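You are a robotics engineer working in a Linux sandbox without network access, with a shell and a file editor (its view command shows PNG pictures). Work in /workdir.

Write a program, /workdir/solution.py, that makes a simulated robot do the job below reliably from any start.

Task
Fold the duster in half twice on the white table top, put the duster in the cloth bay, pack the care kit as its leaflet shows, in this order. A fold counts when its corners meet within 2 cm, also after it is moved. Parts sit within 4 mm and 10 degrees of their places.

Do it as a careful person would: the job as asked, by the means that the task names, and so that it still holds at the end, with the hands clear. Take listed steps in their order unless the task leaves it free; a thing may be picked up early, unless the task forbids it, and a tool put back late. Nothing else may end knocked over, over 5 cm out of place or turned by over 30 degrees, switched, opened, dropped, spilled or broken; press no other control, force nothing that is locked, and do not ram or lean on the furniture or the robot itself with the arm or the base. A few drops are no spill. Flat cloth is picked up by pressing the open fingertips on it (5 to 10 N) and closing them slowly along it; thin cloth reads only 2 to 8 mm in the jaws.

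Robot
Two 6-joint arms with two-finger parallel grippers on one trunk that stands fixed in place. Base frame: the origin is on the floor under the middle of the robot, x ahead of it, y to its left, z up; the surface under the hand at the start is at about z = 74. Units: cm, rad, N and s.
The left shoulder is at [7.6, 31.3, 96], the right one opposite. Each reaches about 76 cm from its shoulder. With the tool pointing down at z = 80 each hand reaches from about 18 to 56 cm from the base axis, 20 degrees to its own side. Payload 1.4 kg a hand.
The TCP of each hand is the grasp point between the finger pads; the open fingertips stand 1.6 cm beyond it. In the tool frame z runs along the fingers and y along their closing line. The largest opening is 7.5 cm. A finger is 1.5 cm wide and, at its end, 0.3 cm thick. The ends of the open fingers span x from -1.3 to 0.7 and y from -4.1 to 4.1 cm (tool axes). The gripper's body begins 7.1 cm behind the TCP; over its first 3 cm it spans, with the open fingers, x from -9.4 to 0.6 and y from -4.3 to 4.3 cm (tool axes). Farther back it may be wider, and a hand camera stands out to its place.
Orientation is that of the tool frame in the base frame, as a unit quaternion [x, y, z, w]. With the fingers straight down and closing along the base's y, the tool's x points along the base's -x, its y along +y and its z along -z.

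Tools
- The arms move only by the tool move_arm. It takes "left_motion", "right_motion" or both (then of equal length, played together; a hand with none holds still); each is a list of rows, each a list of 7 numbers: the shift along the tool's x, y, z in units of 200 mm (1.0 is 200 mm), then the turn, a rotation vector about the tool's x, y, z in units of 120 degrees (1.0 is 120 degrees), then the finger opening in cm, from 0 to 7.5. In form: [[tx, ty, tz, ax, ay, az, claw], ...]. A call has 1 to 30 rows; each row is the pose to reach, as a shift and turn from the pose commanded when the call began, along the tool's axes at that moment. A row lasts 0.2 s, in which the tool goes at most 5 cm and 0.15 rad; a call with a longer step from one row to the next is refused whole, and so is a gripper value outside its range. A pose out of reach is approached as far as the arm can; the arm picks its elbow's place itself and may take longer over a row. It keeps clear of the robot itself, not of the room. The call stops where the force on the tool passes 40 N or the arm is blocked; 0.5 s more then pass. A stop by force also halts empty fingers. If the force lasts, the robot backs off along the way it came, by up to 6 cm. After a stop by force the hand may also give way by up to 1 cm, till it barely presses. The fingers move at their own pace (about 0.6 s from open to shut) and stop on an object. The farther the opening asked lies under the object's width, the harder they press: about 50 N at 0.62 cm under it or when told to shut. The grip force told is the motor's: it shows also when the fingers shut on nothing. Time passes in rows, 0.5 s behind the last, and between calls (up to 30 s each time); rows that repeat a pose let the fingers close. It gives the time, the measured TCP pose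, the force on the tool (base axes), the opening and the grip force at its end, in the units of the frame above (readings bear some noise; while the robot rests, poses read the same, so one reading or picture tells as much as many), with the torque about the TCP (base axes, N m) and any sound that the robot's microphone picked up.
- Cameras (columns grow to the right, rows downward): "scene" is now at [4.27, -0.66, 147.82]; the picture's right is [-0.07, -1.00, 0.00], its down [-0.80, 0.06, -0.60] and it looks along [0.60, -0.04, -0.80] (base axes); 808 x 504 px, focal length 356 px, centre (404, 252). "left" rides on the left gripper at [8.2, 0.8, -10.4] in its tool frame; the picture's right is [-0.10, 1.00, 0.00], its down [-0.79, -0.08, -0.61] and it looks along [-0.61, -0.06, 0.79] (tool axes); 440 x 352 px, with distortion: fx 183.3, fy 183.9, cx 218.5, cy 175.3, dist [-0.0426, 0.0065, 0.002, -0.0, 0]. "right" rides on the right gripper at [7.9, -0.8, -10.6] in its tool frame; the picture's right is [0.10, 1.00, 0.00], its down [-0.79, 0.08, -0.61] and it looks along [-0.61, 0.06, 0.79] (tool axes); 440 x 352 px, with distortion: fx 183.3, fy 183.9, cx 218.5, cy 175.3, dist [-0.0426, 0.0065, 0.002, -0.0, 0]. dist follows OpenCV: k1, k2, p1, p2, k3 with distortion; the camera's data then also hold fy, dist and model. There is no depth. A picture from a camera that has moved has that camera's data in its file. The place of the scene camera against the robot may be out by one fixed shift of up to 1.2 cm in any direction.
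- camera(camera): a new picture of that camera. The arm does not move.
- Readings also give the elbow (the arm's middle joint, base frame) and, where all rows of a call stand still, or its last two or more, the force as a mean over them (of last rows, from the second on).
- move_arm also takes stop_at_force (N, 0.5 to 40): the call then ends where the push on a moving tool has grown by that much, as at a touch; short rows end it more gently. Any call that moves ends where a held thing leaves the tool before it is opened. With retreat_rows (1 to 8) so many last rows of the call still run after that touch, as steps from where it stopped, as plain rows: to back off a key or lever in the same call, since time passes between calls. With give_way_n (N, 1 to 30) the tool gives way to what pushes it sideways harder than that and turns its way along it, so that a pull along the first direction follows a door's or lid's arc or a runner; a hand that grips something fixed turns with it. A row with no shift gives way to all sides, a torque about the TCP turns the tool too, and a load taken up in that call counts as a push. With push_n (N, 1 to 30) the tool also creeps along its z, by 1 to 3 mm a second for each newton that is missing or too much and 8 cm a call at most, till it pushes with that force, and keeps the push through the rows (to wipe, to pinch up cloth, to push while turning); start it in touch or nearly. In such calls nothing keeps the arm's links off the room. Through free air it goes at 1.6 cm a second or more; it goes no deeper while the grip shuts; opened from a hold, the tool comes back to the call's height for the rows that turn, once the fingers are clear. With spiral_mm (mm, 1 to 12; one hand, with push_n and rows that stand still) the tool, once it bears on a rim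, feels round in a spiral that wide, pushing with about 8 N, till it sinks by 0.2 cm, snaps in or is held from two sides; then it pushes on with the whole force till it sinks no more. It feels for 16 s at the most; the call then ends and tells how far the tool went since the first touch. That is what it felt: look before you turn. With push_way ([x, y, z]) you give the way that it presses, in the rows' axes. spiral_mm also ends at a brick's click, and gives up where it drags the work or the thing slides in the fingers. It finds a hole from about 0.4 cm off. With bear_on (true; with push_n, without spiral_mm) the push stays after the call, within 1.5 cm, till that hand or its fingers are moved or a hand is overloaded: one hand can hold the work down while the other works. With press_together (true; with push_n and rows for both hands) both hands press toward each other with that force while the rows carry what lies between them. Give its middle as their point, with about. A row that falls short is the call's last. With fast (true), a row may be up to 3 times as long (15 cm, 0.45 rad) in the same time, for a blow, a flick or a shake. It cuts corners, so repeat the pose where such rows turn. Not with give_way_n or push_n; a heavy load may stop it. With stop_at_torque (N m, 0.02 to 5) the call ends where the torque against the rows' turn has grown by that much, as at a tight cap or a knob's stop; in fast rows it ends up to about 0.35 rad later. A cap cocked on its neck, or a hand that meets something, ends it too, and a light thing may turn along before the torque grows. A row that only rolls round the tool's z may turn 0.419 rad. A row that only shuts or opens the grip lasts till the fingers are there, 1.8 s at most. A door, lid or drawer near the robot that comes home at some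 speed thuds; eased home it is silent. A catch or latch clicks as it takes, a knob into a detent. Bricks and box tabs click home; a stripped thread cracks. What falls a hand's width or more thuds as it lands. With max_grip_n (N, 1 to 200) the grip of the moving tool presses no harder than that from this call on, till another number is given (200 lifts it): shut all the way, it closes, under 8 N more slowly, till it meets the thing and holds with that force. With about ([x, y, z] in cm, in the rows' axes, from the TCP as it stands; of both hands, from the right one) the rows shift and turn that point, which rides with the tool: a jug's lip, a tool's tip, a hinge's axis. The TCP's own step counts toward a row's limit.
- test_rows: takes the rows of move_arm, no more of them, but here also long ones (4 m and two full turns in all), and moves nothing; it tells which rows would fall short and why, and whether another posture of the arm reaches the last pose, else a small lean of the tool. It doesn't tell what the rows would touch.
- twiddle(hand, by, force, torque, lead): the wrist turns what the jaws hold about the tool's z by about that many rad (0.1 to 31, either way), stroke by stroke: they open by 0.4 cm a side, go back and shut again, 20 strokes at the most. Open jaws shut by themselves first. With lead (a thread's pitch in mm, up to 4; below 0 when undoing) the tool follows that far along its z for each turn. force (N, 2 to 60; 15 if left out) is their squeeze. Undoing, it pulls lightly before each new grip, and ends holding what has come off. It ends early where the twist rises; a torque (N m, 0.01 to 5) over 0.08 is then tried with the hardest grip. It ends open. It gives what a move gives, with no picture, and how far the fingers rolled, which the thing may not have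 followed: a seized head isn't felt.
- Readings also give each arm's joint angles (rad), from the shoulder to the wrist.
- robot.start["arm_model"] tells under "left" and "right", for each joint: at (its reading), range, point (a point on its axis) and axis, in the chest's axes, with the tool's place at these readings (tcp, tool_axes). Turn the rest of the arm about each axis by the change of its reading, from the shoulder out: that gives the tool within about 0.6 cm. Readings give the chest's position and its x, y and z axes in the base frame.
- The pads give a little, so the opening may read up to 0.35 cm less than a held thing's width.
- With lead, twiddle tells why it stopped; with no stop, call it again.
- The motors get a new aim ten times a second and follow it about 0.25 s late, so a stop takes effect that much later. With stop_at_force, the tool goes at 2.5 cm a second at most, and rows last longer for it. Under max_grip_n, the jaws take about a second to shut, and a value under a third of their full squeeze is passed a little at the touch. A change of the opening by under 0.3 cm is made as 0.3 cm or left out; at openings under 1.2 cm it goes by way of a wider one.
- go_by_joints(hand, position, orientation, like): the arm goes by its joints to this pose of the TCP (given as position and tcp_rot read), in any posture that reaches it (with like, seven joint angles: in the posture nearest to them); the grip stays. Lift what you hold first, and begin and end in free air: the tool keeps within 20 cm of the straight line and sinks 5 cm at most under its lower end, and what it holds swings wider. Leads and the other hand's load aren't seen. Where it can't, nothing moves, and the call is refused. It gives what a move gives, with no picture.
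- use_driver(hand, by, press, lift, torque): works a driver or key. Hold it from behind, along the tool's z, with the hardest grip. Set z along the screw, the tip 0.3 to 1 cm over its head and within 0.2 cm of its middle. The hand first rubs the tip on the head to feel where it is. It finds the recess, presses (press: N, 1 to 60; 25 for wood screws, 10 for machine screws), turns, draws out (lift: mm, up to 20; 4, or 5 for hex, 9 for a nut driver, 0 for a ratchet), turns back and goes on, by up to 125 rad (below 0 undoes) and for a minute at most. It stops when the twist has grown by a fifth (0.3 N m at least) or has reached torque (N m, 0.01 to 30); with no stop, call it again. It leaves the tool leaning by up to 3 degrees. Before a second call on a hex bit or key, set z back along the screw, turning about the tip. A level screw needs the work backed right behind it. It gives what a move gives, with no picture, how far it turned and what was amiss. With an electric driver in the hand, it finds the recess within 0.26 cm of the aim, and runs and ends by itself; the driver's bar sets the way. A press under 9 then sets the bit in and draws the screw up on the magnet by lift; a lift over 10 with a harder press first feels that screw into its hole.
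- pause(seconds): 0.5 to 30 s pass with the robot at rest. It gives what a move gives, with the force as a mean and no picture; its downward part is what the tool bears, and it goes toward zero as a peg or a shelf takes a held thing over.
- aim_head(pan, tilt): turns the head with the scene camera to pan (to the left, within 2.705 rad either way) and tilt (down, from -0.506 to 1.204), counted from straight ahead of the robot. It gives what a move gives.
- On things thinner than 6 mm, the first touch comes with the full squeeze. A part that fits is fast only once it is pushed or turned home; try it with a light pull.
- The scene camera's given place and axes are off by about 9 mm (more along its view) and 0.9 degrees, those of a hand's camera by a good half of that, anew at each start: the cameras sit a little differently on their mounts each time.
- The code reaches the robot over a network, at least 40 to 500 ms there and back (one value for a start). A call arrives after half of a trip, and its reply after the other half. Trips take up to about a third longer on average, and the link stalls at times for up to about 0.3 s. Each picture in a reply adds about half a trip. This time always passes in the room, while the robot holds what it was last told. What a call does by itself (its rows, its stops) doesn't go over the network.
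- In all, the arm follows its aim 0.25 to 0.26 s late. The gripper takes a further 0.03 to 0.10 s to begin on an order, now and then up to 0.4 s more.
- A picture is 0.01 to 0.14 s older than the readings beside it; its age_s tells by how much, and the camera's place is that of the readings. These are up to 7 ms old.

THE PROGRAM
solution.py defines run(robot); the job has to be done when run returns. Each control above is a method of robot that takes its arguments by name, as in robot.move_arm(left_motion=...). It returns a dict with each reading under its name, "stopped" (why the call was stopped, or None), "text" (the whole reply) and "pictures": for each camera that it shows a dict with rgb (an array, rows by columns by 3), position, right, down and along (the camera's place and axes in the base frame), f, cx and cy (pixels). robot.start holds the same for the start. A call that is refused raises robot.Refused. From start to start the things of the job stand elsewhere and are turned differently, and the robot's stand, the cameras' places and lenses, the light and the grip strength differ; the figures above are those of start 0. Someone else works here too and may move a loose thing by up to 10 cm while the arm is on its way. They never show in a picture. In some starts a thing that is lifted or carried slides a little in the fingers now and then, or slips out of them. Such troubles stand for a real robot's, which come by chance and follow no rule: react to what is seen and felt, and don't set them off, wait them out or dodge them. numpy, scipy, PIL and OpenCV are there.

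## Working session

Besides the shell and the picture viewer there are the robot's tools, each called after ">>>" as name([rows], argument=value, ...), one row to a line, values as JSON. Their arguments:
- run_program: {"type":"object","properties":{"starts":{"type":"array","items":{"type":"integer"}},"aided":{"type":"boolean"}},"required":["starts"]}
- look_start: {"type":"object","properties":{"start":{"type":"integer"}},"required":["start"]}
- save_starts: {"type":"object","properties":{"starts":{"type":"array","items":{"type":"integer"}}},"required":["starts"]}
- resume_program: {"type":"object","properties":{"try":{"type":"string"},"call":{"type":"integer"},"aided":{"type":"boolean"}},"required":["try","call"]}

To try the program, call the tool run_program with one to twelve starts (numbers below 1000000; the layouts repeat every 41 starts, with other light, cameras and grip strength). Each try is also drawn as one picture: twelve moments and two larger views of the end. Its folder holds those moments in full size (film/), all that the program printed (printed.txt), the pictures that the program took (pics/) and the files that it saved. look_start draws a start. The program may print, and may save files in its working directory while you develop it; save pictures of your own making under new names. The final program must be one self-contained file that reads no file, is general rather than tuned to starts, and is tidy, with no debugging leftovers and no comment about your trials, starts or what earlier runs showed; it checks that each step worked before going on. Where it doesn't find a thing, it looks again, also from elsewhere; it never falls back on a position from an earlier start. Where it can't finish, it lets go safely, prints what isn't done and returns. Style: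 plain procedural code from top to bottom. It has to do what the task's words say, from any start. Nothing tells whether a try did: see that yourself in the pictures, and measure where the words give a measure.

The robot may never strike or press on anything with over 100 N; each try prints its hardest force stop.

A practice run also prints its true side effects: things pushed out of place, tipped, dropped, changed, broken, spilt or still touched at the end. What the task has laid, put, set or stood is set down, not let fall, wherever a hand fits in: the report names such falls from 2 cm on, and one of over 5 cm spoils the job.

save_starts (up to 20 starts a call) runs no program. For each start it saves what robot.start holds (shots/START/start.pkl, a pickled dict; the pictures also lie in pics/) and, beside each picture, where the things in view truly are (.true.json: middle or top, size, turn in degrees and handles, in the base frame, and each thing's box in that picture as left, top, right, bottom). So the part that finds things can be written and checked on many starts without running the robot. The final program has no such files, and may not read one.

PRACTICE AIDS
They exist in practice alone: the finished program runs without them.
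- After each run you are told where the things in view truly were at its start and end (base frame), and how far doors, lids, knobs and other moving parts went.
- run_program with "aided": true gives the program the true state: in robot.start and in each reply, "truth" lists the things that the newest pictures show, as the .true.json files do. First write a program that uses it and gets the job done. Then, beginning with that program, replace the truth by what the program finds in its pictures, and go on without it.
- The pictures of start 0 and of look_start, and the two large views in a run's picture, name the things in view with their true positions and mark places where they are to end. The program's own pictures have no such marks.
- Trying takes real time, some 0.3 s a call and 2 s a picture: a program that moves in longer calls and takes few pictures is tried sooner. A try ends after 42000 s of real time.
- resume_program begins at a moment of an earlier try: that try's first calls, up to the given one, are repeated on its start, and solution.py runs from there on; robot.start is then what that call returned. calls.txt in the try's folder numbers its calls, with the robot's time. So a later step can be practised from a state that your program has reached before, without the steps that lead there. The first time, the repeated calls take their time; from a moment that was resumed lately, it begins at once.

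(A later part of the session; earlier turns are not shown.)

```bash
cd /workdir; cat dev/b_cal.py; cat dev/c_see.py
```

```text
# ---------------------------------------------------------------- calibration

# Poses of the left hand (x, y, z, yaw, pitch, roll) from which it surveys the room; the right hand mirrors them.
SURVEY = [(26, 38, 95, 0.3, 0.0, 0.0), (38, 34, 93, -0.5, 0.15, 0.25), (47, 30, 95, 0.1, 0.55, 0.0),
          (30, 24, 94, 0.6, 0.0, 0.0), (25, 22, 99, -0.3, 0.2, -0.3), (45, 12, 94, -0.45, 0.5, 0.25),
          (32, 10, 94, -1.2, 0.05, 0.0), (34, 8, 93, 0.1, 0.1, -0.25)]
FINGER_POINTS = np.array([[0.72, 3.86, 1.38], [0.72, -3.86, 1.38]])
NO_CHANGE = (np.zeros(3), np.eye(3))


def gripper_silhouette(views):
    """What stays dark in all of a hand's pictures is its own gripper. Gives that mask and the fingertips' pixels."""
    brightest = np.max([view["rgb"].max(2) for view in views], 0)
    fine = cv2.resize(brightest, None, fx=4, fy=4, interpolation=cv2.INTER_CUBIC)
    tips = []
    for guess in project(dict(views[0], pose=S["fix"][views[0]["name"]]["told mount"]), FINGER_POINTS):
        corner = ((guess + 0.5) * 4).astype(int) - 80
        patch = fine[corner[1]:corner[1] + 190, corner[0]:corner[0] + 160]
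        level = (np.percentile(patch, 5) + np.median(patch[:40])) / 2
        _, labels, stats, _ = cv2.connectedComponentsWithStats((patch < level).astype(np.uint8))
        rows, columns = np.nonzero(labels == 1 + np.argmax(stats[1:, cv2.CC_STAT_AREA]))
        tips.append((corner + [columns[rows < rows.min() + 4].mean() + 0.5, rows.min()]) / 4 - 0.5)
    return (brightest < level).astype(np.uint8), np.array(tips)


def features(cam, hidden):
    """The picture's key points as rays with descriptors, and its straight edges as normals of their planes."""
    grey = cv2.cvtColor(cam["rgb"], cv2.COLOR_RGB2GRAY)
    free = 1 - cv2.dilate(hidden, np.ones((15, 15), np.uint8))
    points, marks = cv2.SIFT_create(1500, contrastThreshold=0.015).detectAndCompute(
        np.uint8(np.sqrt(grey / 255) * 255), free)
    ends = cv2.createLineSegmentDetector().detect(grey)[0].reshape(-1, 2, 2)
    ends = ends[(np.linalg.norm(ends[:, 0] - ends[:, 1], axis=1) > 25) & (sample(free, ends.mean(1)) > 0)]
    return {"rays": sights(cam, np.array([point.pt for point in points]) - 0.25),
            "marks": np.sqrt(marks / marks.sum(1, keepdims=True)),
            "edges": unit(np.cross(sights(cam, ends[:, 0]), sights(cam, ends[:, 1])))}


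def matching_rays(a, b, pose_a, pose_b, slack):
    """Pairs of key points that look alike and whose rays meet within slack."""
    rays_a, rays_b, base = a["rays"] @ pose_a[1].T, b["rays"] @ pose_b[1].T, unit(pose_b[0] - pose_a[0])
    meet = (np.abs(unit(np.cross(base, rays_a)) @ rays_b.T) < slack) & \
           ((rays_a @ base)[:, None] > rays_b @ base - slack)
    alike = np.where(meet, a["marks"] @ b["marks"].T, 0)
    i, j = np.arange(len(alike)), alike.argmax(1)
    best, mutual = alike[i, j], alike.argmax(0)[j] == i
    alike[i, j] = 0
    good = mutual & (best > 0.88) & (1 - best < 0.62 * (1 - alike.max(1)))
    return np.stack([a["rays"][i[good]], b["rays"][j[good]]], 1)


def arm_fix(hand, change, lean):
    """Joint offsets, the column's shift and lean, and the tool's offset on the wrist, from 15 and 2 numbers."""
    tilt = rot([*lean, 0])
    return {"joints": change[:6], "base": (BASE[hand] - tilt @ BASE[hand] + change[6:9], tilt),
            "tool": nudged(NO_CHANGE, change[9:15])}


def fit_calibration(views):
    """Adjusts the arms and the scene camera till all pictures agree and the room's edges are plumb and level."""
    arm = [0.012, 0.012, 0.004, 0.03, 0.03, 0.04, 0.8, 0.25, 0.1] + [0.05] * 3 + [0.006] * 3
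    backlash = [0.0025, 0.0008, 0.0008, 0.0014, 0.002, 0.002]
    spread = np.array(2 * arm + [0.015] * 2 + [1.0] * 3 + [0.02] * 3 + len(views) * backlash)
    found = [features(view, S["own gripper"].get(view["name"], 0 * view["rgb"][..., 0])) for view in views]
    joints = [view["name"] in SIDE and joints_for(
        view["name"], *chain(view["pose"], inverse(S["fix"][view["name"]]["told mount"]))) for view in views]

    def fixes(x):
        return {"left": arm_fix("left", x[:15], x[30:32]), "right": arm_fix("right", x[15:30], x[30:32])}

    def poses(x):
        result, fix = [], fixes(x)
        for view, q, play_now in zip(views, joints, x[38:].reshape(-1, 6)):
            name = view["name"]
            if name == "scene":
                result.append(nudged(view["pose"], x[32:38]))
            else:
                wrist = chain(fix[name]["base"], pose_for(name, q + fix[name]["joints"] + play_now))
                result.append(chain(chain(wrist, fix[name]["tool"]), S["fix"][name]["mount"]))
        return result

    def errors(x):
        p, R = (np.array(part) for part in zip(*poses(x)))
        a, b = np.einsum("nkij,nkj->kni", R[pairs], rays)
        base = p[pairs[:, 1]] - p[pairs[:, 0]]
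        miss = (np.cross(base, a) * b).sum(1) / np.linalg.norm(np.hstack([np.cross(base, a), np.cross(base, b)]), axis=1)
        return np.concatenate([miss, (R[edge_view, edge_axis] * edges).sum(1)])

    x = np.zeros(len(spread))
    for slack, edge_slack, scales in ((0.13, 0.0, (0.05, 0.02, 0.008)), (0.03, 0.03, (0.01, 0.005)),
                                      (0.012, 0.012, (0.004, 0.004))):
        now = poses(x)
        matches = {(i, j): matching_rays(found[i], found[j], now[i], now[j], slack)
                   for i in range(len(views)) for j in range(i)}
        matches = {pair: both for pair, both in matches.items() if len(both) >= 4}
        pairs = np.array([pair for pair, both in matches.items() for _ in both])
        rays = np.vstack(list(matches.values()))
        edge_view = np.concatenate([np.full(len(one["edges"]), i) for i, one in enumerate(found)])
        edges = np.vstack([one["edges"] for one in found])
        off_axis = np.abs(np.vstack([one["edges"] @ pose[1].T for one, pose in zip(found, now)]))
        straight_ones = off_axis.min(1) < edge_slack
        edge_view, edges, edge_axis = edge_view[straight_ones], edges[straight_ones], off_axis.argmin(1)[straight_ones]
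        x = robust_fit(errors, x, spread, scales)
    for hand, fix in fixes(x).items():
        S["fix"][hand].update(fix)
    S["fix"]["scene"] = x[32:38]
    S["dev x"] = x  # DEV
    return int((np.abs(errors(x)[:len(pairs)]) < 0.005).sum())


def fit_mount(hand, views, tools):
    """Finds how the camera sits on the gripper from where the fingertips show in its pictures."""
    told = [chain(inverse(held_at), view["pose"]) for view, held_at in zip(views, tools)]
    told = (np.mean([p for p, _ in told], 0), Rotation.from_matrix([R for _, R in told]).mean().as_matrix())
    S["fix"][hand]["told mount"] = told
    S["own gripper"][hand], tips = gripper_silhouette(views)
    change = robust_fit(lambda x: (project(dict(views[0], pose=nudged(told, x)), FINGER_POINTS) - tips).ravel(),
                        np.zeros(6), [0.4] * 3 + [0.005] * 3, (5, 1, 0.3))
    S["fix"][hand]["mount"] = nudged(told, change)
    S["dev mount " + hand] = change  # DEV


def calibrate():
    """Surveys the room with all three cameras and works out the arms' and cameras' errors. Gives the pictures."""
    S["grip"] = {hand: OPEN for hand in SIDE}
    park("left", "right")
    note(S["robot"].aim_head(pan=0.0, tilt=1.03))
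    views, tools = [raw_picture("scene")], {hand: [] for hand in SIDE}
    for both in zip(SURVEY, SURVEY[::-1]):
        travel({hand: [(np.array([x, y * SIDE[hand], z], float), tool(yaw * SIDE[hand], pitch, roll * SIDE[hand]))]
                for hand, (x, y, z, yaw, pitch, roll) in zip(SIDE, both)})
        note(S["robot"].pause(seconds=0.5))
        for hand in SIDE:
            views.append(raw_picture(hand))
            tools[hand].append(S["read"][hand])
    park("left", "right")
    for hand in SIDE:
        fit_mount(hand, [view for view in views if view["name"] == hand], tools[hand])
    if fit_calibration(views) < 250:
        raise Failed("the cameras' pictures could not be brought to agree")
    note(S["last"])
    for hand in SIDE:
        S["aim"][hand] = true_pose(hand, S["sent"][hand])
    return [calibrated(view) for view in views]


def begin(robot):
    S.clear()
    S.update(robot=robot, read={}, pose={}, sent={}, aim={}, grip={hand: OPEN for hand in SIDE},
             fix={hand: arm_fix(hand, np.zeros(15), np.zeros(2)) for hand in SIDE})
    S["own gripper"] = {}
    note(robot.start)
    resync("left", "right")


# ---------------------------------------------------------------- shapes

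# Colours against the table's white: log red/green, log green/blue and log brightness, then their tolerances.
COLOURS = {"red": (0.95, 0.05, -0.9, 0.25, 0.12, 0.6), "green": (-0.52, 0.45, -0.9, 0.2, 0.18, 0.6),
           "amber": (0.46, 0.52, -1.0, 0.11, 0.14, 0.5), "cork": (0.245, 0.375, -0.45, 0.06, 0.08, 0.5),
           "brown": (0.29, 0.19, -1.15, 0.09, 0.08, 0.4), "black": (0.0, -0.03, -1.35, 0.07, 0.08, 0.35),
           "yellow": (0.19, 0.87, -0.5, 0.08, 0.2, 0.6), "cream": (0.07, 0.15, -0.5, 0.07, 0.09, 0.5),
           "white": (0.0, 0.025, -0.15, 0.06, 0.06, 0.55), "foam": (-0.15, 0.08, -1.2, 0.1, 0.1, 0.45),
           "card": (0.3, 0.35, -0.6, 0.1, 0.12, 0.6)}

# Along a finger: z, the x of its back and its thickness, in tool axes.
FINGER = [(1.6, -0.9, 0.25), (0.0, -2.0, 0.45), (-1.0, -2.6, 0.65), (-2.0, -3.3, 1.1), (-3.0, -4.0, 1.55),
          (-4.0, -4.7, 1.95), (-5.0, -5.5, 2.3), (-6.0, -6.3, 2.7), (-7.0, -7.0, 3.0)]


def shape_of(size, is_round, edges, skin):
    """edges: (point, direction, normal, other normal, is a crease); skin: (point, normal, colour)."""
    return {"size": np.array(size), "round": is_round, "edges": [np.array(column) for column in zip(*edges)],
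            "skin": [np.array(column) for column in zip(*skin)]}


def box_shape(size, colour):
    half, axes, edges, skin = np.array(size) / 2, np.eye(3), [], []
    for i, j, k in ((0, 1, 2), (1, 2, 0), (2, 0, 1)):
        count = max(3, round(size[i] * 1.2))
        for a in (1, -1):
            for b in (1, -1):
                edges += [(half * (a * axes[j] + b * axes[k] + t * axes[i]), axes[i], a * axes[j], b * axes[k], True)
                          for t in np.linspace(-1, 1, 2 * count + 1)[1::2] * 0.9]
                skin += [(half * (a * axes[i] + 0.45 * b * axes[j] + t * axes[k]), a * axes[i], colour)
                         for t in (-0.5, 0.5)]
    return shape_of(size, False, edges, skin)


def round_shape(sections):
    """A body of revolution from (lower z, its radius, upper z, its radius, colour), bottom first."""
    height, width, edges, skin = sections[-1][2], 2 * max(section[1] for section in sections), [], []
    for n in range(24):
        out, before, after = (at(heading((n + d) * math.pi / 12), 0) for d in (0, -0.5, 0.5))
        for k, (z0, r0, z1, r1, colour) in enumerate(sections):
            low, high = out * r0 + UP * (z0 - height / 2), out * r1 + UP * (z1 - height / 2)
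            slope = UP * (r0 - r1) / (z1 - z0)
            count = max(2, round((z1 - z0) * 1.2))
            edges += [(low + (high - low) * t, unit(high - low), before + slope, after + slope, False)
                      for t in np.linspace(0, 1, 2 * count + 1)[1::2]]
            if k == 0 or colour != sections[k - 1][4]:
                edges.append((low, np.cross(UP, out), out, -UP if k == 0 else out, True))
            if n % 3 == 0:
                skin.append(((low + high) / 2, unit(out + slope), colour))
        edges.append((high, np.cross(UP, out), out, UP, True))
        if n % 4 == 0:
            skin.append((high - out * r1 / 2, UP, colour))
    return shape_of((width, width, height), True, edges, skin)


# The kit's parts in the leaflet's order, with the frame at their middle and z along their upright axis.
PARTS = {"pot": round_shape([(0, 1.6, 3.9, 1.6, "white"), (4.0, 1.47, 5.8, 1.47, "red")]),
         "tin": round_shape([(0, 2.87, 4.6, 2.9, "green")]),
         "bottle": round_shape([(0, 2.17, 2.0, 2.17, "amber"), (2.0, 2.18, 7.3, 2.18, "cream"),
                                (7.3, 2.25, 9.6, 1.05, "amber"), (9.65, 1.22, 11.2, 1.22, "black")]),
         "cork": box_shape((5.7, 2.7, 7.5), "cork"),
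         **{colour: box_shape((1.9, 1.9, 6.0), colour) for colour in ("black", "brown", "yellow", "white")}}
STICKS = ("black", "brown", "yellow", "white")

# The caddy, with its frame on the table under its middle and x towards the cloth bay.
FOAM_Z, RIM_Z, FLOOR_Z = 3.05, 3.4, 0.4
CADDY_HALF, BAY_X, BAY_HALF = np.array([17.35, 11.0]), 6.35, 10.6
ROUND_POCKETS = {"bottle": (-8.7, 6.8, 2.3), "tin": (-8.7, 0.0, 3.0), "pot": (-8.7, -6.8, 1.7)}
FRONT_ROW_X, STICK_POCKETS_Y, LABEL_X = -14.93, (9.15, 5.45, -5.45, -9.15), -16.69


def level_edges(x, y, half_x, half_y, z, spacing, sides=(0, 1, 2, 3)):
    """Edge points round a level rectangle; its sides are counted from the far one to the left."""
    edges = []
    for side in sides:
        out = at(heading(side * math.pi / 2), 0)
        along = np.cross(UP, out)
        count = max(2, round(2 * (half_x if side % 2 else half_y) / spacing))
        edges += [([x, y, z] + (out + t * along) * [half_x, half_y, 0], along, UP, UP, True)
                  for t in np.linspace(-1, 1, 2 * count + 1)[1::2] * 0.92]
    return edges


def caddy_shape():
    edges, skin = level_edges(FRONT_ROW_X, 0, 1.41, 2.96, FOAM_Z, 0.7), []
    for x, y, radius in ROUND_POCKETS.values():
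        for out in (at(heading(n * math.pi / 12), 0) for n in range(24)):
            edges.append(([x, y, FOAM_Z] + out * radius, np.cross(UP, out), UP, UP, True))
    for y in STICK_POCKETS_Y:
        edges += level_edges(FRONT_ROW_X, y, 1.01, 1.01, FOAM_Z, 0.65)
        edges += level_edges(LABEL_X, y, 0.55, 1.33, FOAM_Z, 0.65, (0, 1, 3))
    edges += level_edges(BAY_X, 0, 11.0, 11.0, RIM_Z, 1.3, (0, 1, 3))
    edges += level_edges(BAY_X, 0, BAY_HALF, BAY_HALF, RIM_Z, 1.3)
    edges += level_edges(-11.0, 0, 6.35, 11.0, FOAM_Z, 1.1, (1, 2, 3))
    for y in np.linspace(-10, 10, 7):
        skin += [([x, y, FOAM_Z], UP, "foam") for x in (-5.2, -12.3, -13.2)]
        skin += [([x, y, RIM_Z], UP, "card") for x in (-3.5, 6.0, 16.0)]
    return shape_of((34.7, 22.0, RIM_Z), False, edges, skin)


CADDY = caddy_shape()
TABLE_HALF = np.array([35.0, 60.2])
TABLE = shape_of((*2 * TABLE_HALF, 0), False, level_edges(0, 0, *TABLE_HALF, 0, 2.0, (0, 1, 3)),
                 [([x, y, 0], UP, "white") for x in (-15, 10, 31) for y in (-56, 25, 56)])


def finger_points(opening, side):
    return np.array([[x, side * (opening / 2 + y), z] for z, back, thick in FINGER
                     for x in np.linspace(0.7, back, 4) for y in (0, thick)])


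# ---------------------------------------------------------------- seeing things

def studied(cam):
    """Adds to a picture what the searches need: what the robot itself hides, its colours and its edges."""
    rgb = cam["rgb"]
    pixels = np.dstack(np.meshgrid(np.arange(1.5, rgb.shape[1], 4), np.arange(1.5, rgb.shape[0], 4)))
    x, y, _ = np.moveaxis(on_plane(cam, pixels, PLATE[2] + 0.2), -1, 0)
    on_plate = (x < PLATE[0] + 1.2) & (np.abs(y) < PLATE[1]) & (cam["pose"][0][2] > PLATE[2] + 0.2)
    hidden = cv2.resize(np.uint8(on_plate), rgb.shape[1::-1])
    if cam["name"] in SIDE:
        mounted = dict(cam, pose=S["fix"][cam["name"]]["mount"])
        below = int(project(mounted, [0.7, 0, -5.5])[1])
        hidden[below:] |= S["own gripper"][cam["name"]][below:]
        for side in (1, -1):
            cv2.fillPoly(hidden, [cv2.convexHull(np.int32(project(mounted, finger_points(cam["gap"], side)) + 0.5))], 1)
        hidden = cv2.dilate(hidden, np.ones((7, 7), np.uint8))
    table = np.stack(np.meshgrid(np.arange(20.0, 75, 1.5), np.arange(-65.0, 45, 1.5), TABLE_Z), -1).reshape(-1, 3)
    seen = sample(rgb * (1 - hidden[..., None]), project(cam, table), 0).astype(float)
    seen = seen[(seen.min(1) > 0.68 * seen.max(1)) & (seen.min(1) > 0.6 * np.percentile(seen.min(1), 99))]
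    logs = np.log((rgb + 6.0) / ((np.median(seen, 0) if len(seen) > 8 else np.full(3, 165.0)) + 6)).astype(np.float32)
    root = np.sqrt(rgb.astype(np.float32) + 4)
    soft = cv2.GaussianBlur(root, (0, 0), 0.9)
    across, down = cv2.Sobel(soft, -1, 1, 0, scale=1 / 8), cv2.Sobel(soft, -1, 0, 1, scale=1 / 8)
    return dict(cam, free=1 - hidden, root=root, likeness={},
                tones=np.dstack([logs[..., 0] - logs[..., 1], logs[..., 1] - logs[..., 2], logs.mean(2)]),
                slopes=np.dstack([(across ** 2).sum(2), (across * down).sum(2), (down ** 2).sum(2)]))


def look(name):
    return studied(picture(name))


def likeness(view, colour):
    """For each pixel, from 0 to 1, how well it has this colour."""
    if colour not in view["likeness"]:
        centre, tolerance = np.float32(COLOURS[colour]).reshape(2, 3)
        view["likeness"][colour] = np.exp(-0.5 * (((view["tones"] - centre) / tolerance) ** 2).sum(2))
    return view["likeness"][colour]


def edges_seen(shape, view, places, R):
    """For the shape at each of the places: its edge points, their pixels and normals, and which of them show."""
    points, directions, normals, others, crease = shape["edges"]
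    points = places[:, None] + points @ R.T
    to_camera = view["pose"][0] - points
    first, second = ((to_camera * (n @ R.T)).sum(-1) > 0 for n in (normals, others))
    pixels = project(view, points)
    along = unit(project(view, points + 0.05 * directions @ R.T) - pixels)
    shows = ((first != second) | (first & crease)) & (sample(view["free"], pixels, 0) > 0)
    return points, pixels, along[..., ::-1] * [-1, 1], shows


def support(shape, views, places, R, shaded=False):
    """For each of the places, from 0 to 1, how well the pictures show the shape's edges and colours there.
    In the shade of a hand, colours count for little."""
    sums = np.zeros((4, len(places)))
    for view in views:
        _, pixels, normals, shows = edges_seen(shape, view, places, R)
        slopes, nx, ny = sample(view["slopes"], pixels), normals[..., 0], normals[..., 1]
        square = slopes[..., 0] * nx * nx + 2 * slopes[..., 1] * nx * ny + slopes[..., 2] * ny * ny
        total = slopes[..., 0] + slopes[..., 2]
        sums[:2] += [(shows * (square / (total + 0.015)) ** 3).sum(1), shows.sum(1)]
        points, normals, colours = shape["skin"]
        points = places[:, None] + points @ R.T
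        pixels = project(view, points)
        shows = ((unit(view["pose"][0] - points) * (normals @ R.T)).sum(-1) > 0.2) & (sample(view["free"], pixels, 0) > 0)
        for colour in set(colours):
            some = colours == colour
            sums[2] += (sample(likeness(view, colour), pixels[:, some]) * shows[:, some]).sum(1)
        sums[3] += shows.sum(1)
    return sums[0] / (sums[1] + 5) * np.minimum(1, 0.75 * shaded + sums[2] / (sums[3] + 1) / 0.5)


def nearest_edges(view, pixels, normals, reach):
    """Looks along each normal for the picture's edge; gives its pixel and whether there is one."""
    steps = np.arange(-reach - 1, reach + 1.01, 0.5)
    lines = pixels[:, None] + steps[:, None] * normals[:, None]
    profile = sum(sample(view["root"], lines + k * normals[:, None, ::-1] * [1, -1]) for k in (-1, 0, 1)) / 3
    slope, steps = np.linalg.norm(profile[:, 2:] - profile[:, :-2], axis=2), steps[1:-1]
    peaks = (slope[:, 1:-1] >= slope[:, 2:]) & (slope[:, 1:-1] >= slope[:, :-2])
    best = np.argmax(peaks * np.sqrt(slope[:, 1:-1]) * np.exp(-0.5 * (steps[1:-1] / reach) ** 2), 1) + 1
    before, top, after = (slope[np.arange(len(best)), best + k] for k in (-1, 0, 1))
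    offset = steps[best] + 0.25 * np.clip((before - after) / np.minimum(before - 2 * top + after, -1e-6), -1, 1)
    return pixels + offset[:, None] * normals, (top > 0.15) & peaks.any(1)


def fit_pose(shape, views, pose, spread, reaches=(5, 3, 2, 1.5)):
    """Shifts and turns the pose, by about spread (x, y, z and three turns), till the shape's edges fit."""
    change = np.zeros(6)
    for reach in reaches:
        p, R = nudged(pose, change)
        targets = []
        for view in views:
            _, pixels, normals, shows = (a[0] for a in edges_seen(shape, view, p[None], R))
            if shows.sum() > 5:
                found, good = nearest_edges(view, pixels[shows], normals[shows], reach)
                targets.append((view, shape["edges"][0][shows][good], found[good], normals[shows][good]))

        def errors(x):
            place, axes = nudged(pose, x)
            return np.concatenate([((project(view, place + points @ axes.T) - found) * normals).sum(1)
                                   for view, points, found, normals in targets])

        if targets:
            change = robust_fit(errors, change, np.maximum(spread, 1e-5), (reach / 3,))
    return nudged(pose, change)


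def grid(low, high, step):
    return np.stack(np.meshgrid(*(np.arange(a, b + 1e-6, step) for a, b in zip(low, high))), -1).reshape(-1, 2)


def best_pose(shape, views, spots, z, turns, shaded=False):
    """Tries the shape at these spots in each of the turns and polishes the best. Gives its support and pose."""
    places = np.column_stack([spots, np.full(len(spots), z)])
    scores = np.array([support(shape, views, places, R, shaded) for R in turns])
    best = (0.0, None)
    for index in np.argsort(-scores, axis=None)[:4]:
        turn, place = divmod(index, len(spots))
        upright = shape["round"] and turns[turn][2, 2] > 0.5
        p, R = fit_pose(shape, views, (places[place], turns[turn]), [1, 1, 0, 0, 0, 0 if upright else 0.3], (3, 2, 1.5))
        best = max(best, (float(support(shape, views, p[None], R, shaded)[0]), (p, R)), key=lambda pair: pair[0])
    return best


def upper_part(shape, low):
    """The shape without what lies below low in its own frame."""
    return dict(shape, **{key: [column[shape[key][0][:, 2] > low] for column in shape[key]] for key in ("edges", "skin")})


def stances(name, fallen):
    """The ways in which a part can rest on the table: the height of its middle, and its axes at all headings."""
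    shape = PARTS[name]
    if not fallen:
        period = math.pi if name == "cork" else math.pi / 2
        yaws = [0.0] if shape["round"] else np.arange(0, period, math.pi / 10)
        return [(shape["size"][2] / 2, [rot([0, 0, yaw]) for yaw in yaws])]
    yaws = np.arange(0, 2 * math.pi if shape["round"] else math.pi, math.pi / 12)
    return [(shape["size"][down] / 2, [rot([0, 0, yaw]) @ rot(math.pi / 2 * np.eye(3)[1 - down]) for yaw in yaws])
            for down in ((0, 1) if name == "cork" else (0,))]


def colour_votes(colour, views, spots, heights):
    """How much the pictures show this colour, and not a wide patch of it, at these levels over each spot."""
    votes, seen = np.zeros(len(spots)), np.ones(len(spots))
    for view in views:
        like = likeness(view, colour)
        if colour == "white":
            light = view["tones"][..., 2]
            around = cv2.medianBlur(np.uint8(np.clip(128 + 100 * light, 0, 255)), 31) / np.float32(100) - 1.28
            like = like * cv2.GaussianBlur(np.minimum(np.abs(light - around), 0.15), (0, 0), 2)
        like = like - 0.8 * cv2.blur(like, (41, 41))
        for height in heights:
            pixels = project(view, np.column_stack([spots, np.full(len(spots), height)]))
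            free = sample(view["free"], pixels, 0)
            votes += free * sample(like, pixels)
            seen += free
    return votes / seen


def find_part(name, views, spots, level, fallen):
    """The best pose of the part resting on this level at one of the spots, with its support."""
    best, colour = (0.0, None), {"pot": "red", "tin": "green", "bottle": "amber"}.get(name, name)
    for half, turns in stances(name, fallen):
        heights = {"pot": [4.6, 5.6], "bottle": [6.3, 7.3]}.get(name, [0.4 * half, half, 1.9 * half])
        votes = colour_votes(colour, views, spots, level + np.array([half] if fallen else heights))
        if name == "bottle" and not fallen:
            votes = np.minimum(votes, colour_votes("black", views, spots, [level + 10.2, level + 11.2])) + 0.1 * votes
        tried = spots[np.argsort(-votes)[:(400 if name in ("white", "bottle") else 120) * (3 if fallen else 1)]]
        best = max(best, best_pose(PARTS[name], views, tried, level + half, turns), key=lambda pair: pair[0])
    return best


def find_caddy(views):
    """The caddy's pose and its support; its dark foam and its card bay tell where to try it."""
    spots = grid((18, -75), (80, 20), 1.5)
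    points, _, colours = CADDY["skin"]
    best = (-1.0, None, None)
    for yaw in np.arange(-0.6, 0.61, 0.1):
        places = np.column_stack([spots, np.full(len(spots), TABLE_Z)])[:, None] + points @ rot([0, 0, yaw]).T
        votes = sum(sample(likeness(view, colour), project(view, places[:, colours == colour]), 0).sum(1)
                    for view in views for colour in set(colours))
        best = max(best, (votes.max(), spots[votes.argmax()], yaw), key=lambda entry: entry[0])
    _, spot, yaw = best
    return best_pose(CADDY, views, grid(spot - 2.4, spot + 2.4, 0.4), TABLE_Z,
                     [rot([0, 0, yaw + turn]) for turn in np.arange(-0.12, 0.121, 0.03)])
```

```bash
cd /workdir; sed -n 1,330p dev/d_parts.py
```

```text
# ---------------------------------------------------------------- what stands where

SEEN = 0.3


def find_table(view):
    """The middle of the table top: its outline is tried round about the caddy and the duster."""
    spots = grid(S["caddy"][0][:2] + [0, 18], S["caddy"][0][:2] + [26, 46], 0.5)
    return best_pose(TABLE, [view], spots, TABLE_Z, [np.eye(3)])[1][0][:2]


def block(low, high):
    """An obstacle (pose, half sizes, is round) that is square to the base frame."""
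    low, high = np.array(low, float), np.array(high, float)
    return ((low + high) / 2, np.eye(3)), (high - low) / 2, False


def obstacles(without=()):
    """Everything that a hand has to keep off, by name."""
    x, y = S["table"]
    things = {name: (pose, PARTS[name]["size"] / 2, PARTS[name]["round"]) for name, pose in S["parts"].items()}
    things["caddy"] = (raised(S["caddy"], 1.55), np.append(CADDY_HALF, 1.55), False)
    things["bay"] = (chain(S["caddy"], (np.array([BAY_X, 0, 2.0]), np.eye(3))), np.array([11.0, 11.0, 2.0]), False)
    things["plate"] = block((-20, -PLATE[1], 78), PLATE - [0.5, 0, 0.5])
    things["leaflet"] = block((x + 8, y - 54, 70), (x + 34, y + 1, 101))
    things["next table"] = block((0, y + 61, 70), (x + 40, y + 120, 78))
    if S["duster"] is not None:
        things["duster"] = S["duster"]
    return {name: thing for name, thing in things.items() if name not in without}


def distances(points, thing):
    (p, R), half, is_round = thing
    q = (points - p) @ R
    over = np.abs(q) - half
    if is_round:
        over = np.stack([np.hypot(q[..., 0], q[..., 1]) - half[0], over[..., 2]], -1)
    return np.linalg.norm(np.maximum(over, 0), axis=-1) + np.minimum(over.max(-1), 0)


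def clearance(points, things):
    return min(float(distances(points, thing).min()) for thing in things.values())


def hand_points(opening):
    """Points on the fingers, the gripper's body and its camera, in tool axes."""
    body = [[-4.4 + 5 * math.cos(a), 5 * math.sin(a), z] for a in np.arange(10) * math.pi / 5
            for z in (-7.1, -10.0, -14.0, -18.0)]
    rail = [[x, y, -7.1] for x in (0.6, -2.0, -4.5, -7.0) for y in np.linspace(-7, 7, 7)]
    camera = [[8.6 + x, y, -11.4 + z] for x in (-1.7, 1.7) for y in (-2.2, 0, 2.2) for z in (-1.7, 1.7)]
    return np.vstack([finger_points(opening, 1), finger_points(opening, -1), body, rail, camera, [[4.0, 0, -11.0]]])


def placed(points, pose):
    return pose[0] + points @ pose[1].T


def table_spots(step, border):
    x, y = S["table"]
    return grid((max(x - 34 + border, 17), y - 59 + border), (x + 34 - border, y + 59 - border), step)


def is_upright(pose):
    return pose[1][2, 2] > 0.95


def search_part(name, views, near=None, stands=False):
    """Looks for the part in these pictures wherever nothing else is known to be. Gives its support and pose."""
    spots = table_spots(0.5, 1.5) if near is None else grid(near[:2] - 6, near[:2] + 6, 0.3)
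    places = np.column_stack([spots, np.full(len(spots), TABLE_Z + 1)])
    things = obstacles((name, "duster", "plate", "caddy", "bay"))
    free = np.min([distances(places, thing) - 2 * (key == "leaflet") for key, thing in things.items()], 0) > 0.3
    x, y, _ = ((places - S["caddy"][0]) @ S["caddy"][1]).T
    on_caddy = (np.abs(x) < CADDY_HALF[0]) & (np.abs(y) < CADDY_HALF[1])
    levels = [(TABLE_Z, ~on_caddy)]
    if not stands:
        levels += [(TABLE_Z + FOAM_Z, on_caddy & (x < BAY_X - BAY_HALF)), (TABLE_Z + 0.9, on_caddy & (x > BAY_X - BAY_HALF))]
    found = [(0.0, None)]
    for level, there in levels:
        for fallen in (False,) if stands else (False, True):
            if (free & there).any():
                score, pose = find_part(name, views, spots[free & there], level, fallen)
                found.append((score - 0.04 * fallen - 0.1 * (level > TABLE_Z), pose))
    print("search", name, len(views), [(round(a, 2), b[0].round(1)) for a, b in found if b], S["truth"].get(TN[name], {}).get("centre"))  # DEV
    return max(found, key=lambda pair: pair[0])


def overviews(spot, hand=None):
    """Two pictures of the spot by a hand's camera, from well above everything and from either side."""
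    hand, views = hand or ("left" if spot[1] > -5 else "right"), []
    park("left" if hand == "right" else "right")
    for side in (-0.4, 0.4):
        reach = np.clip(norm(spot[:2] - BASE[hand][:2]) - 4, 24, 42)
        p = at(BASE[hand][:2] + reach * heading(bearing(hand, spot) - side / 2), 93.0)
        p[0] = max(p[0], 27.0)
        here = S["aim"][hand]
        travel({hand: [with_room(hand, raised(here, max(0.0, 93 - here[0][2]))),
                       (p, tool(bearing(hand, spot) + side, 0.1 if reach > 30 else -0.1))]})
        views.append(look(hand))
    return views


def locate(name):
    """Finds a part that is not where it was thought to be: from the head, then from close by with a hand's camera."""
    last = S["parts"].pop(name, None)
    park("left", "right")
    views = [look("scene")]
    middle = at(S["table"] + [-10, 25], TABLE_Z)
    spots = [None, S.pop("lost at", middle if last is None else last[0]), middle, middle - [0, 35, 0],
             middle + [-14, 12, 0], S["caddy"][0], middle + [22, 10, 0]]
    for spot in spots:
        if spot is not None:
            views += overviews(spot)
        score, pose = search_part(name, views)
        if score > 0.25:
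            close = overviews(pose[0])
            score, pose = search_part(name, views[:1] + close, pose[0])
            if score > 0.42:
                S["parts"][name] = pose
                return
            views += close
    raise Failed(f"the part '{name}' is not to be found")


def check_parts():
    """Looks whether the loose parts still stand where they were, and finds those again that have been moved."""
    view = look("scene")
    for name, (p, R) in list(S["parts"].items()):
        places = np.column_stack([grid(p[:2] - 1.2, p[:2] + 1.2, 0.3), np.full(81, p[2])])
        score = float(support(PARTS[name], [view], places, R).max())
        before, at_the_time = S["shown"].get(name, (0.0, p))
        S["shown"][name] = (score, p)
        if name not in S["packed"] and score < 0.4 * before and norm(p - at_the_time) < 0.5:
            print("moved?", name, score, before)  # DEV
            del S["shown"][name]
            locate(name)


# ---------------------------------------------------------------- planning a part's move

GRIP_HEIGHT = {"pot": 5.2, "tin": 4.65, "bottle": 6.2, "cork": 6.0, **{stick: 5.7 for stick in STICKS}}


def grasp_of(name, pitch, crosswise):
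    """The tool's pose in the part's frame, and how wide the part is between the fingers."""
    size, R = PARTS[name]["size"], tool(math.pi / 2 * crosswise, pitch)
    pad = at((0, 0), GRIP_HEIGHT[name] - 1.0 - size[2] / 2)
    return (pad - R @ [-0.3, 0, 1.0], R), size[1 - crosswise]


def variants(name, pose):
    """The poses in which the part looks the same."""
    count = 24 if PARTS[name]["round"] else 2 if name == "cork" else 4
    ends = [pose] if PARTS[name]["round"] or is_upright(pose) else [pose, (pose[0], pose[1] @ rot([math.pi, 0, 0]))]
    return [turned(end, 2 * math.pi * k / count) for end in ends for k in range(count)]


def tool_on(pose, grasp):
    """The tool's pose for this grasp of a part at pose, with the fingertips kept off the table."""
    held_at = chain(pose, grasp)
    return raised(held_at, max(0.0, TABLE_Z + 0.35 - placed(finger_points(2, 1), held_at)[:, 2].min()))


def behind_plate(held_at, point):
    """Whether the robot's plate hides the point from the camera of a hand at this pose."""
    eye = placed(np.array([8.0, 0, -10.5]), held_at)
    x, y, _ = eye + (point - eye) * (eye[2] - PLATE[2]) / (eye[2] - point[2])
    return eye[2] > PLATE[2] and x < PLATE[0] + 1.2 and abs(y) < PLATE[1]


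def easiest(hand, options, grasp, opening, things, limit=math.inf):
    """Of (cost, part's pose) options the cheapest at which the hand can hold the part, clear of everything."""
    ranked = []
    for cost, pose in options:
        held_at = tool_on(pose, grasp)
        q = motor_joints(hand, *held_at)
        spare = min((q - LOW).min(), (HIGH - q).min())
        if spare > 0.04 and abs(held_at[1][2, 1]) < 0.15:
            ranked.append((cost + 0.25 * abs(q[5]) + 0.3 * abs(q[4]) + 2 * max(0.0, 0.3 - spare), pose, held_at))
    best, points = None, hand_points(opening)
    for cost, pose, held_at in sorted(ranked, key=lambda entry: entry[0]):
        if cost >= limit:
            break
        cloud = placed(points, held_at)
        room = min(clearance(cloud, things), cloud[:, 2].min() - TABLE_Z + 0.5)
        cost += 0.8 * max(0.0, 1.5 - room)
        cost += 0.4 * behind_plate(held_at, pose[0] - 2 * UP)
        if room > 0.3 and cost < limit and has_room(hand, held_at):
            best, limit = (cost, pose), cost
    return best


def plan_move(hand, name, goals, pitches, without=()):
    """The best way for a hand to take the part and set it at one of the (cost, pose) goals, or None."""
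    things, best = obstacles((name, *without)), None
    starts = [(0.0, pose) for pose in variants(name, S["parts"][name])]
    for pitch in sorted(np.radians(pitches), key=abs):
        for crosswise in (0, 1) if name == "cork" else (0,):
            grasp, width = grasp_of(name, pitch, crosswise)
            limit = (best["cost"] if best else math.inf) - abs(pitch)
            start = easiest(hand, starts, grasp, min(width + 2.0, OPEN), things, limit)
            goal = start and easiest(hand, goals, grasp, width + 0.8, things, limit - start[0])
            if goal:
                best = {"hand": hand, "name": name, "cost": abs(pitch) + start[0] + goal[0], "grasp": grasp,
                        "width": width, "start": start[1], "goal": goal[1], "pitch": pitch}
    return best


def standing_places(name, hand, wanted, allowed):
    """(cost, pose) for standing the part on free table at one of the allowed spots, cheaper near wanted."""
    spots = table_spots(2.0, 5.5)
    spots = spots[allowed(spots) & (spots[:, 0] > 27) & (np.linalg.norm(spots - BASE[hand][:2], axis=1) < 56)]
    places = np.column_stack([spots, np.full(len(spots), TABLE_Z + 2)])
    room = np.min([distances(places, thing) for thing in obstacles((name,)).values()], 0) - PARTS[name]["size"][0] / 2
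    costs = np.where(room > 2.5, 0.06 * np.linalg.norm(spots - wanted, axis=1) + 0.3 * np.maximum(0, 6 - room), np.inf)
    order = [i for i in np.argsort(costs) if np.isfinite(costs[i])]
    z = TABLE_Z + PARTS[name]["size"][2] / 2
    return [(costs[i], (at(spots[i], z), rot([0, 0, bearing(hand, spots[i]) + turn])))
            for i in order[:10] + order[10::12] for turn in (0, 0.75, -0.75, math.pi / 2, -math.pi / 2)]


# ---------------------------------------------------------------- moving a part

def go_over(hand, goal, load=None):
    """Takes the hand to goal: empty over the top of everything, with a load (its points) as low as is safe."""
    points, things = hand_points(S["grip"][hand]), obstacles()
    points = points if load is None else np.vstack([points, load])
    ends = (S["aim"][hand], goal)
    for level in np.arange(TABLE_Z + (13 if load is None else 2.5), TABLE_Z + 15, 1.5):
        way = [raised(pose, max(0.0, level - placed(points, pose)[:, 2].min())) for pose in ends]
        way[1:1] = [(at([30, pose[0][1]], pose[0][2]), pose[1]) for pose in way
                    if pose[0][0] < 29 and abs(pose[0][1]) < 48 and norm(goal[0][:2] - ends[0][0][:2]) > 6]
        frames = frames_along({hand: way}, 2.0)[len(frames_along({hand: way[:1]}, 2.0)):]
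        if all(clearance(placed(points, frame[hand][:2]), things) > 1.4 for frame in frames):
            break
    way = [with_room(hand, way[0]), *way[1:-1], with_room(hand, way[-1])]
    return travel({hand: [raised(ends[0], 1.0), *way, goal]})


def settle(hand, goal, step=2.0):
    """Moves to goal and takes up once what the soft joints leave between the command and the pose."""
    whole = straight(hand, *goal, step=step)
    behind = goal[0] - S["pose"][hand][0]
    if whole and 0.12 < norm(behind) < 1.0:
        whole = straight(hand, goal[0] + behind, goal[1])
    return whole


def closer_look(name, view, pose, radius):
    """The part's pose in a hand's picture if it still rests the same way near pose, or is hidden there; else None."""
    shape = PARTS[name]
    if behind_plate(view["tool"], pose[0]):
        return pose
    turns = [0.0] if shape["round"] and is_upright(pose) else np.arange(-0.3, 0.31, 0.15)
    score, found = best_pose(shape, [view], grid(pose[0][:2] - radius, pose[0][:2] + radius, 0.2), pose[0][2],
                             [rot([0, 0, turn]) @ pose[1] for turn in turns], shaded=True)
    keep(view, name + "_look", shapes=[(shape, found)] if found else [])  # DEV
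    print("look", name, "%.2f" % score, found and found[0] - pose[0], S["truth"].get(TN[name], {}).get("centre"))  # DEV
    return found if score > SEEN else None


def take(plan):
    """Grips the part as planned. Gives its pose in the tool's frame, or None if it was not there or not gripped."""
    hand, name, grasp, pose = plan["hand"], plan["name"], plan["grasp"], plan["start"]
    S["grip"][hand] = min(plan["width"] + 2.0, OPEN)
    top = placed(PARTS[name]["edges"][0], pose)[:, 2].max()
    above = top + 1.0 - placed(finger_points(2, 1), tool_on(pose, grasp))[:, 2].min()
    if not go_over(hand, raised(tool_on(pose, grasp), above)):
        return None
    for radius, height in ((1.6, above), (0.6, 0.0)):
        seen = closer_look(name, look(hand), pose, radius)
        if seen is None:
            straight(hand, *raised(S["aim"][hand], above - height))
            return None
        pose = S["parts"][name] = seen
        goal = tool_on(pose, grasp)
        if height and norm(goal[0][:2] - S["pose"][hand][0][:2]) > 0.3:
            straight(hand, *raised(goal, height))
        if (height or norm(goal[0] - S["pose"][hand][0]) > 0.15) and not settle(hand, goal):
            straight(hand, *raised(S["aim"][hand], above))
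            return None
    set_grip([hand], [plan["width"] + 0.8, plan["width"] + 0.3, 0.0, 0.0])
    st(hand, "gripped")  # DEV
    if not holds(plan):
        let_go_of(plan)
        return None
    view = look(hand)
    return in_hand(plan, view, centred(name, chain(inverse(view["tool"]), pose)))


def centred(name, held):
    """The part's pose in the tool's frame once the pads have centred and squared it."""
    p, R = held
    closing = R[1] * [1, 1, 0] if PARTS[name]["round"] else np.round(R[1])
    return p * [1, 0, 1], rot(np.cross(R @ unit(closing), [0, 1, 0])) @ R


def holds(plan):
    return abs(gap(plan["hand"]) - plan["width"]) < 0.7


def let_go_of(plan, by=1.6):
    """Opens the fingers and lifts them clear of the part."""
    hand = plan["hand"]
    set_grip([hand], [min(plan["width"] + extra, OPEN) for extra in (0.3, by, by)])
    travel({hand: [raised(S["aim"][hand], 4.0 if plan["name"] != "bottle" else 8.0)]}, step=2.0)


def in_hand(plan, view, held):
    """The part's pose in the tool's frame as this picture shows it; it can slide or swing between the pads."""
    shape, views = PARTS[plan["name"]], [dict(view, pose=S["fix"][plan["hand"]]["mount"])]
    slides = np.insert(grid((-0.75, -0.45), (0.75, 1.8), 0.15), 1, 0.0, axis=1)
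    best = (float(support(shape, views, held[0][None], held[1], shaded=True)[0]) + 0.05, held)
    for swing in (0.0, -0.06, 0.06, -0.13, 0.13, -0.22, 0.22):
        p, R = chain((TIP / 2, rot([0, swing, 0])), (held[0] - TIP / 2, held[1]))
        scores = support(shape, views, p + slides, R, shaded=True) - 0.1 * np.linalg.norm(slides, axis=1)
        p, R = fit_pose(shape, views, (p + slides[scores.argmax()], R), [0.06, 0.02, 0.1, 0, 0.02, 0.005], (2, 1.5))
        score = support(shape, views, p[None], R, shaded=True)[0] - 0.12 * norm(p - held[0]) - 0.6 * abs(swing)
        best = max(best, (float(score), (p, R)), key=lambda pair: pair[0])
    print("in hand", "%.2f" % best[0], held[0], best[1][0] - held[0], np.degrees(rotvec(best[1][1] @ held[1].T)))  # DEV
    return best[1]


def carry(plan, held, goal):
    """Carries the part till it is at the pose goal. Tells whether it is still in the hand."""
    hand, name = plan["hand"], plan["name"]
    S["parts"].pop(name, None)
    load = placed(PARTS[name]["edges"][0][::4], held)
```

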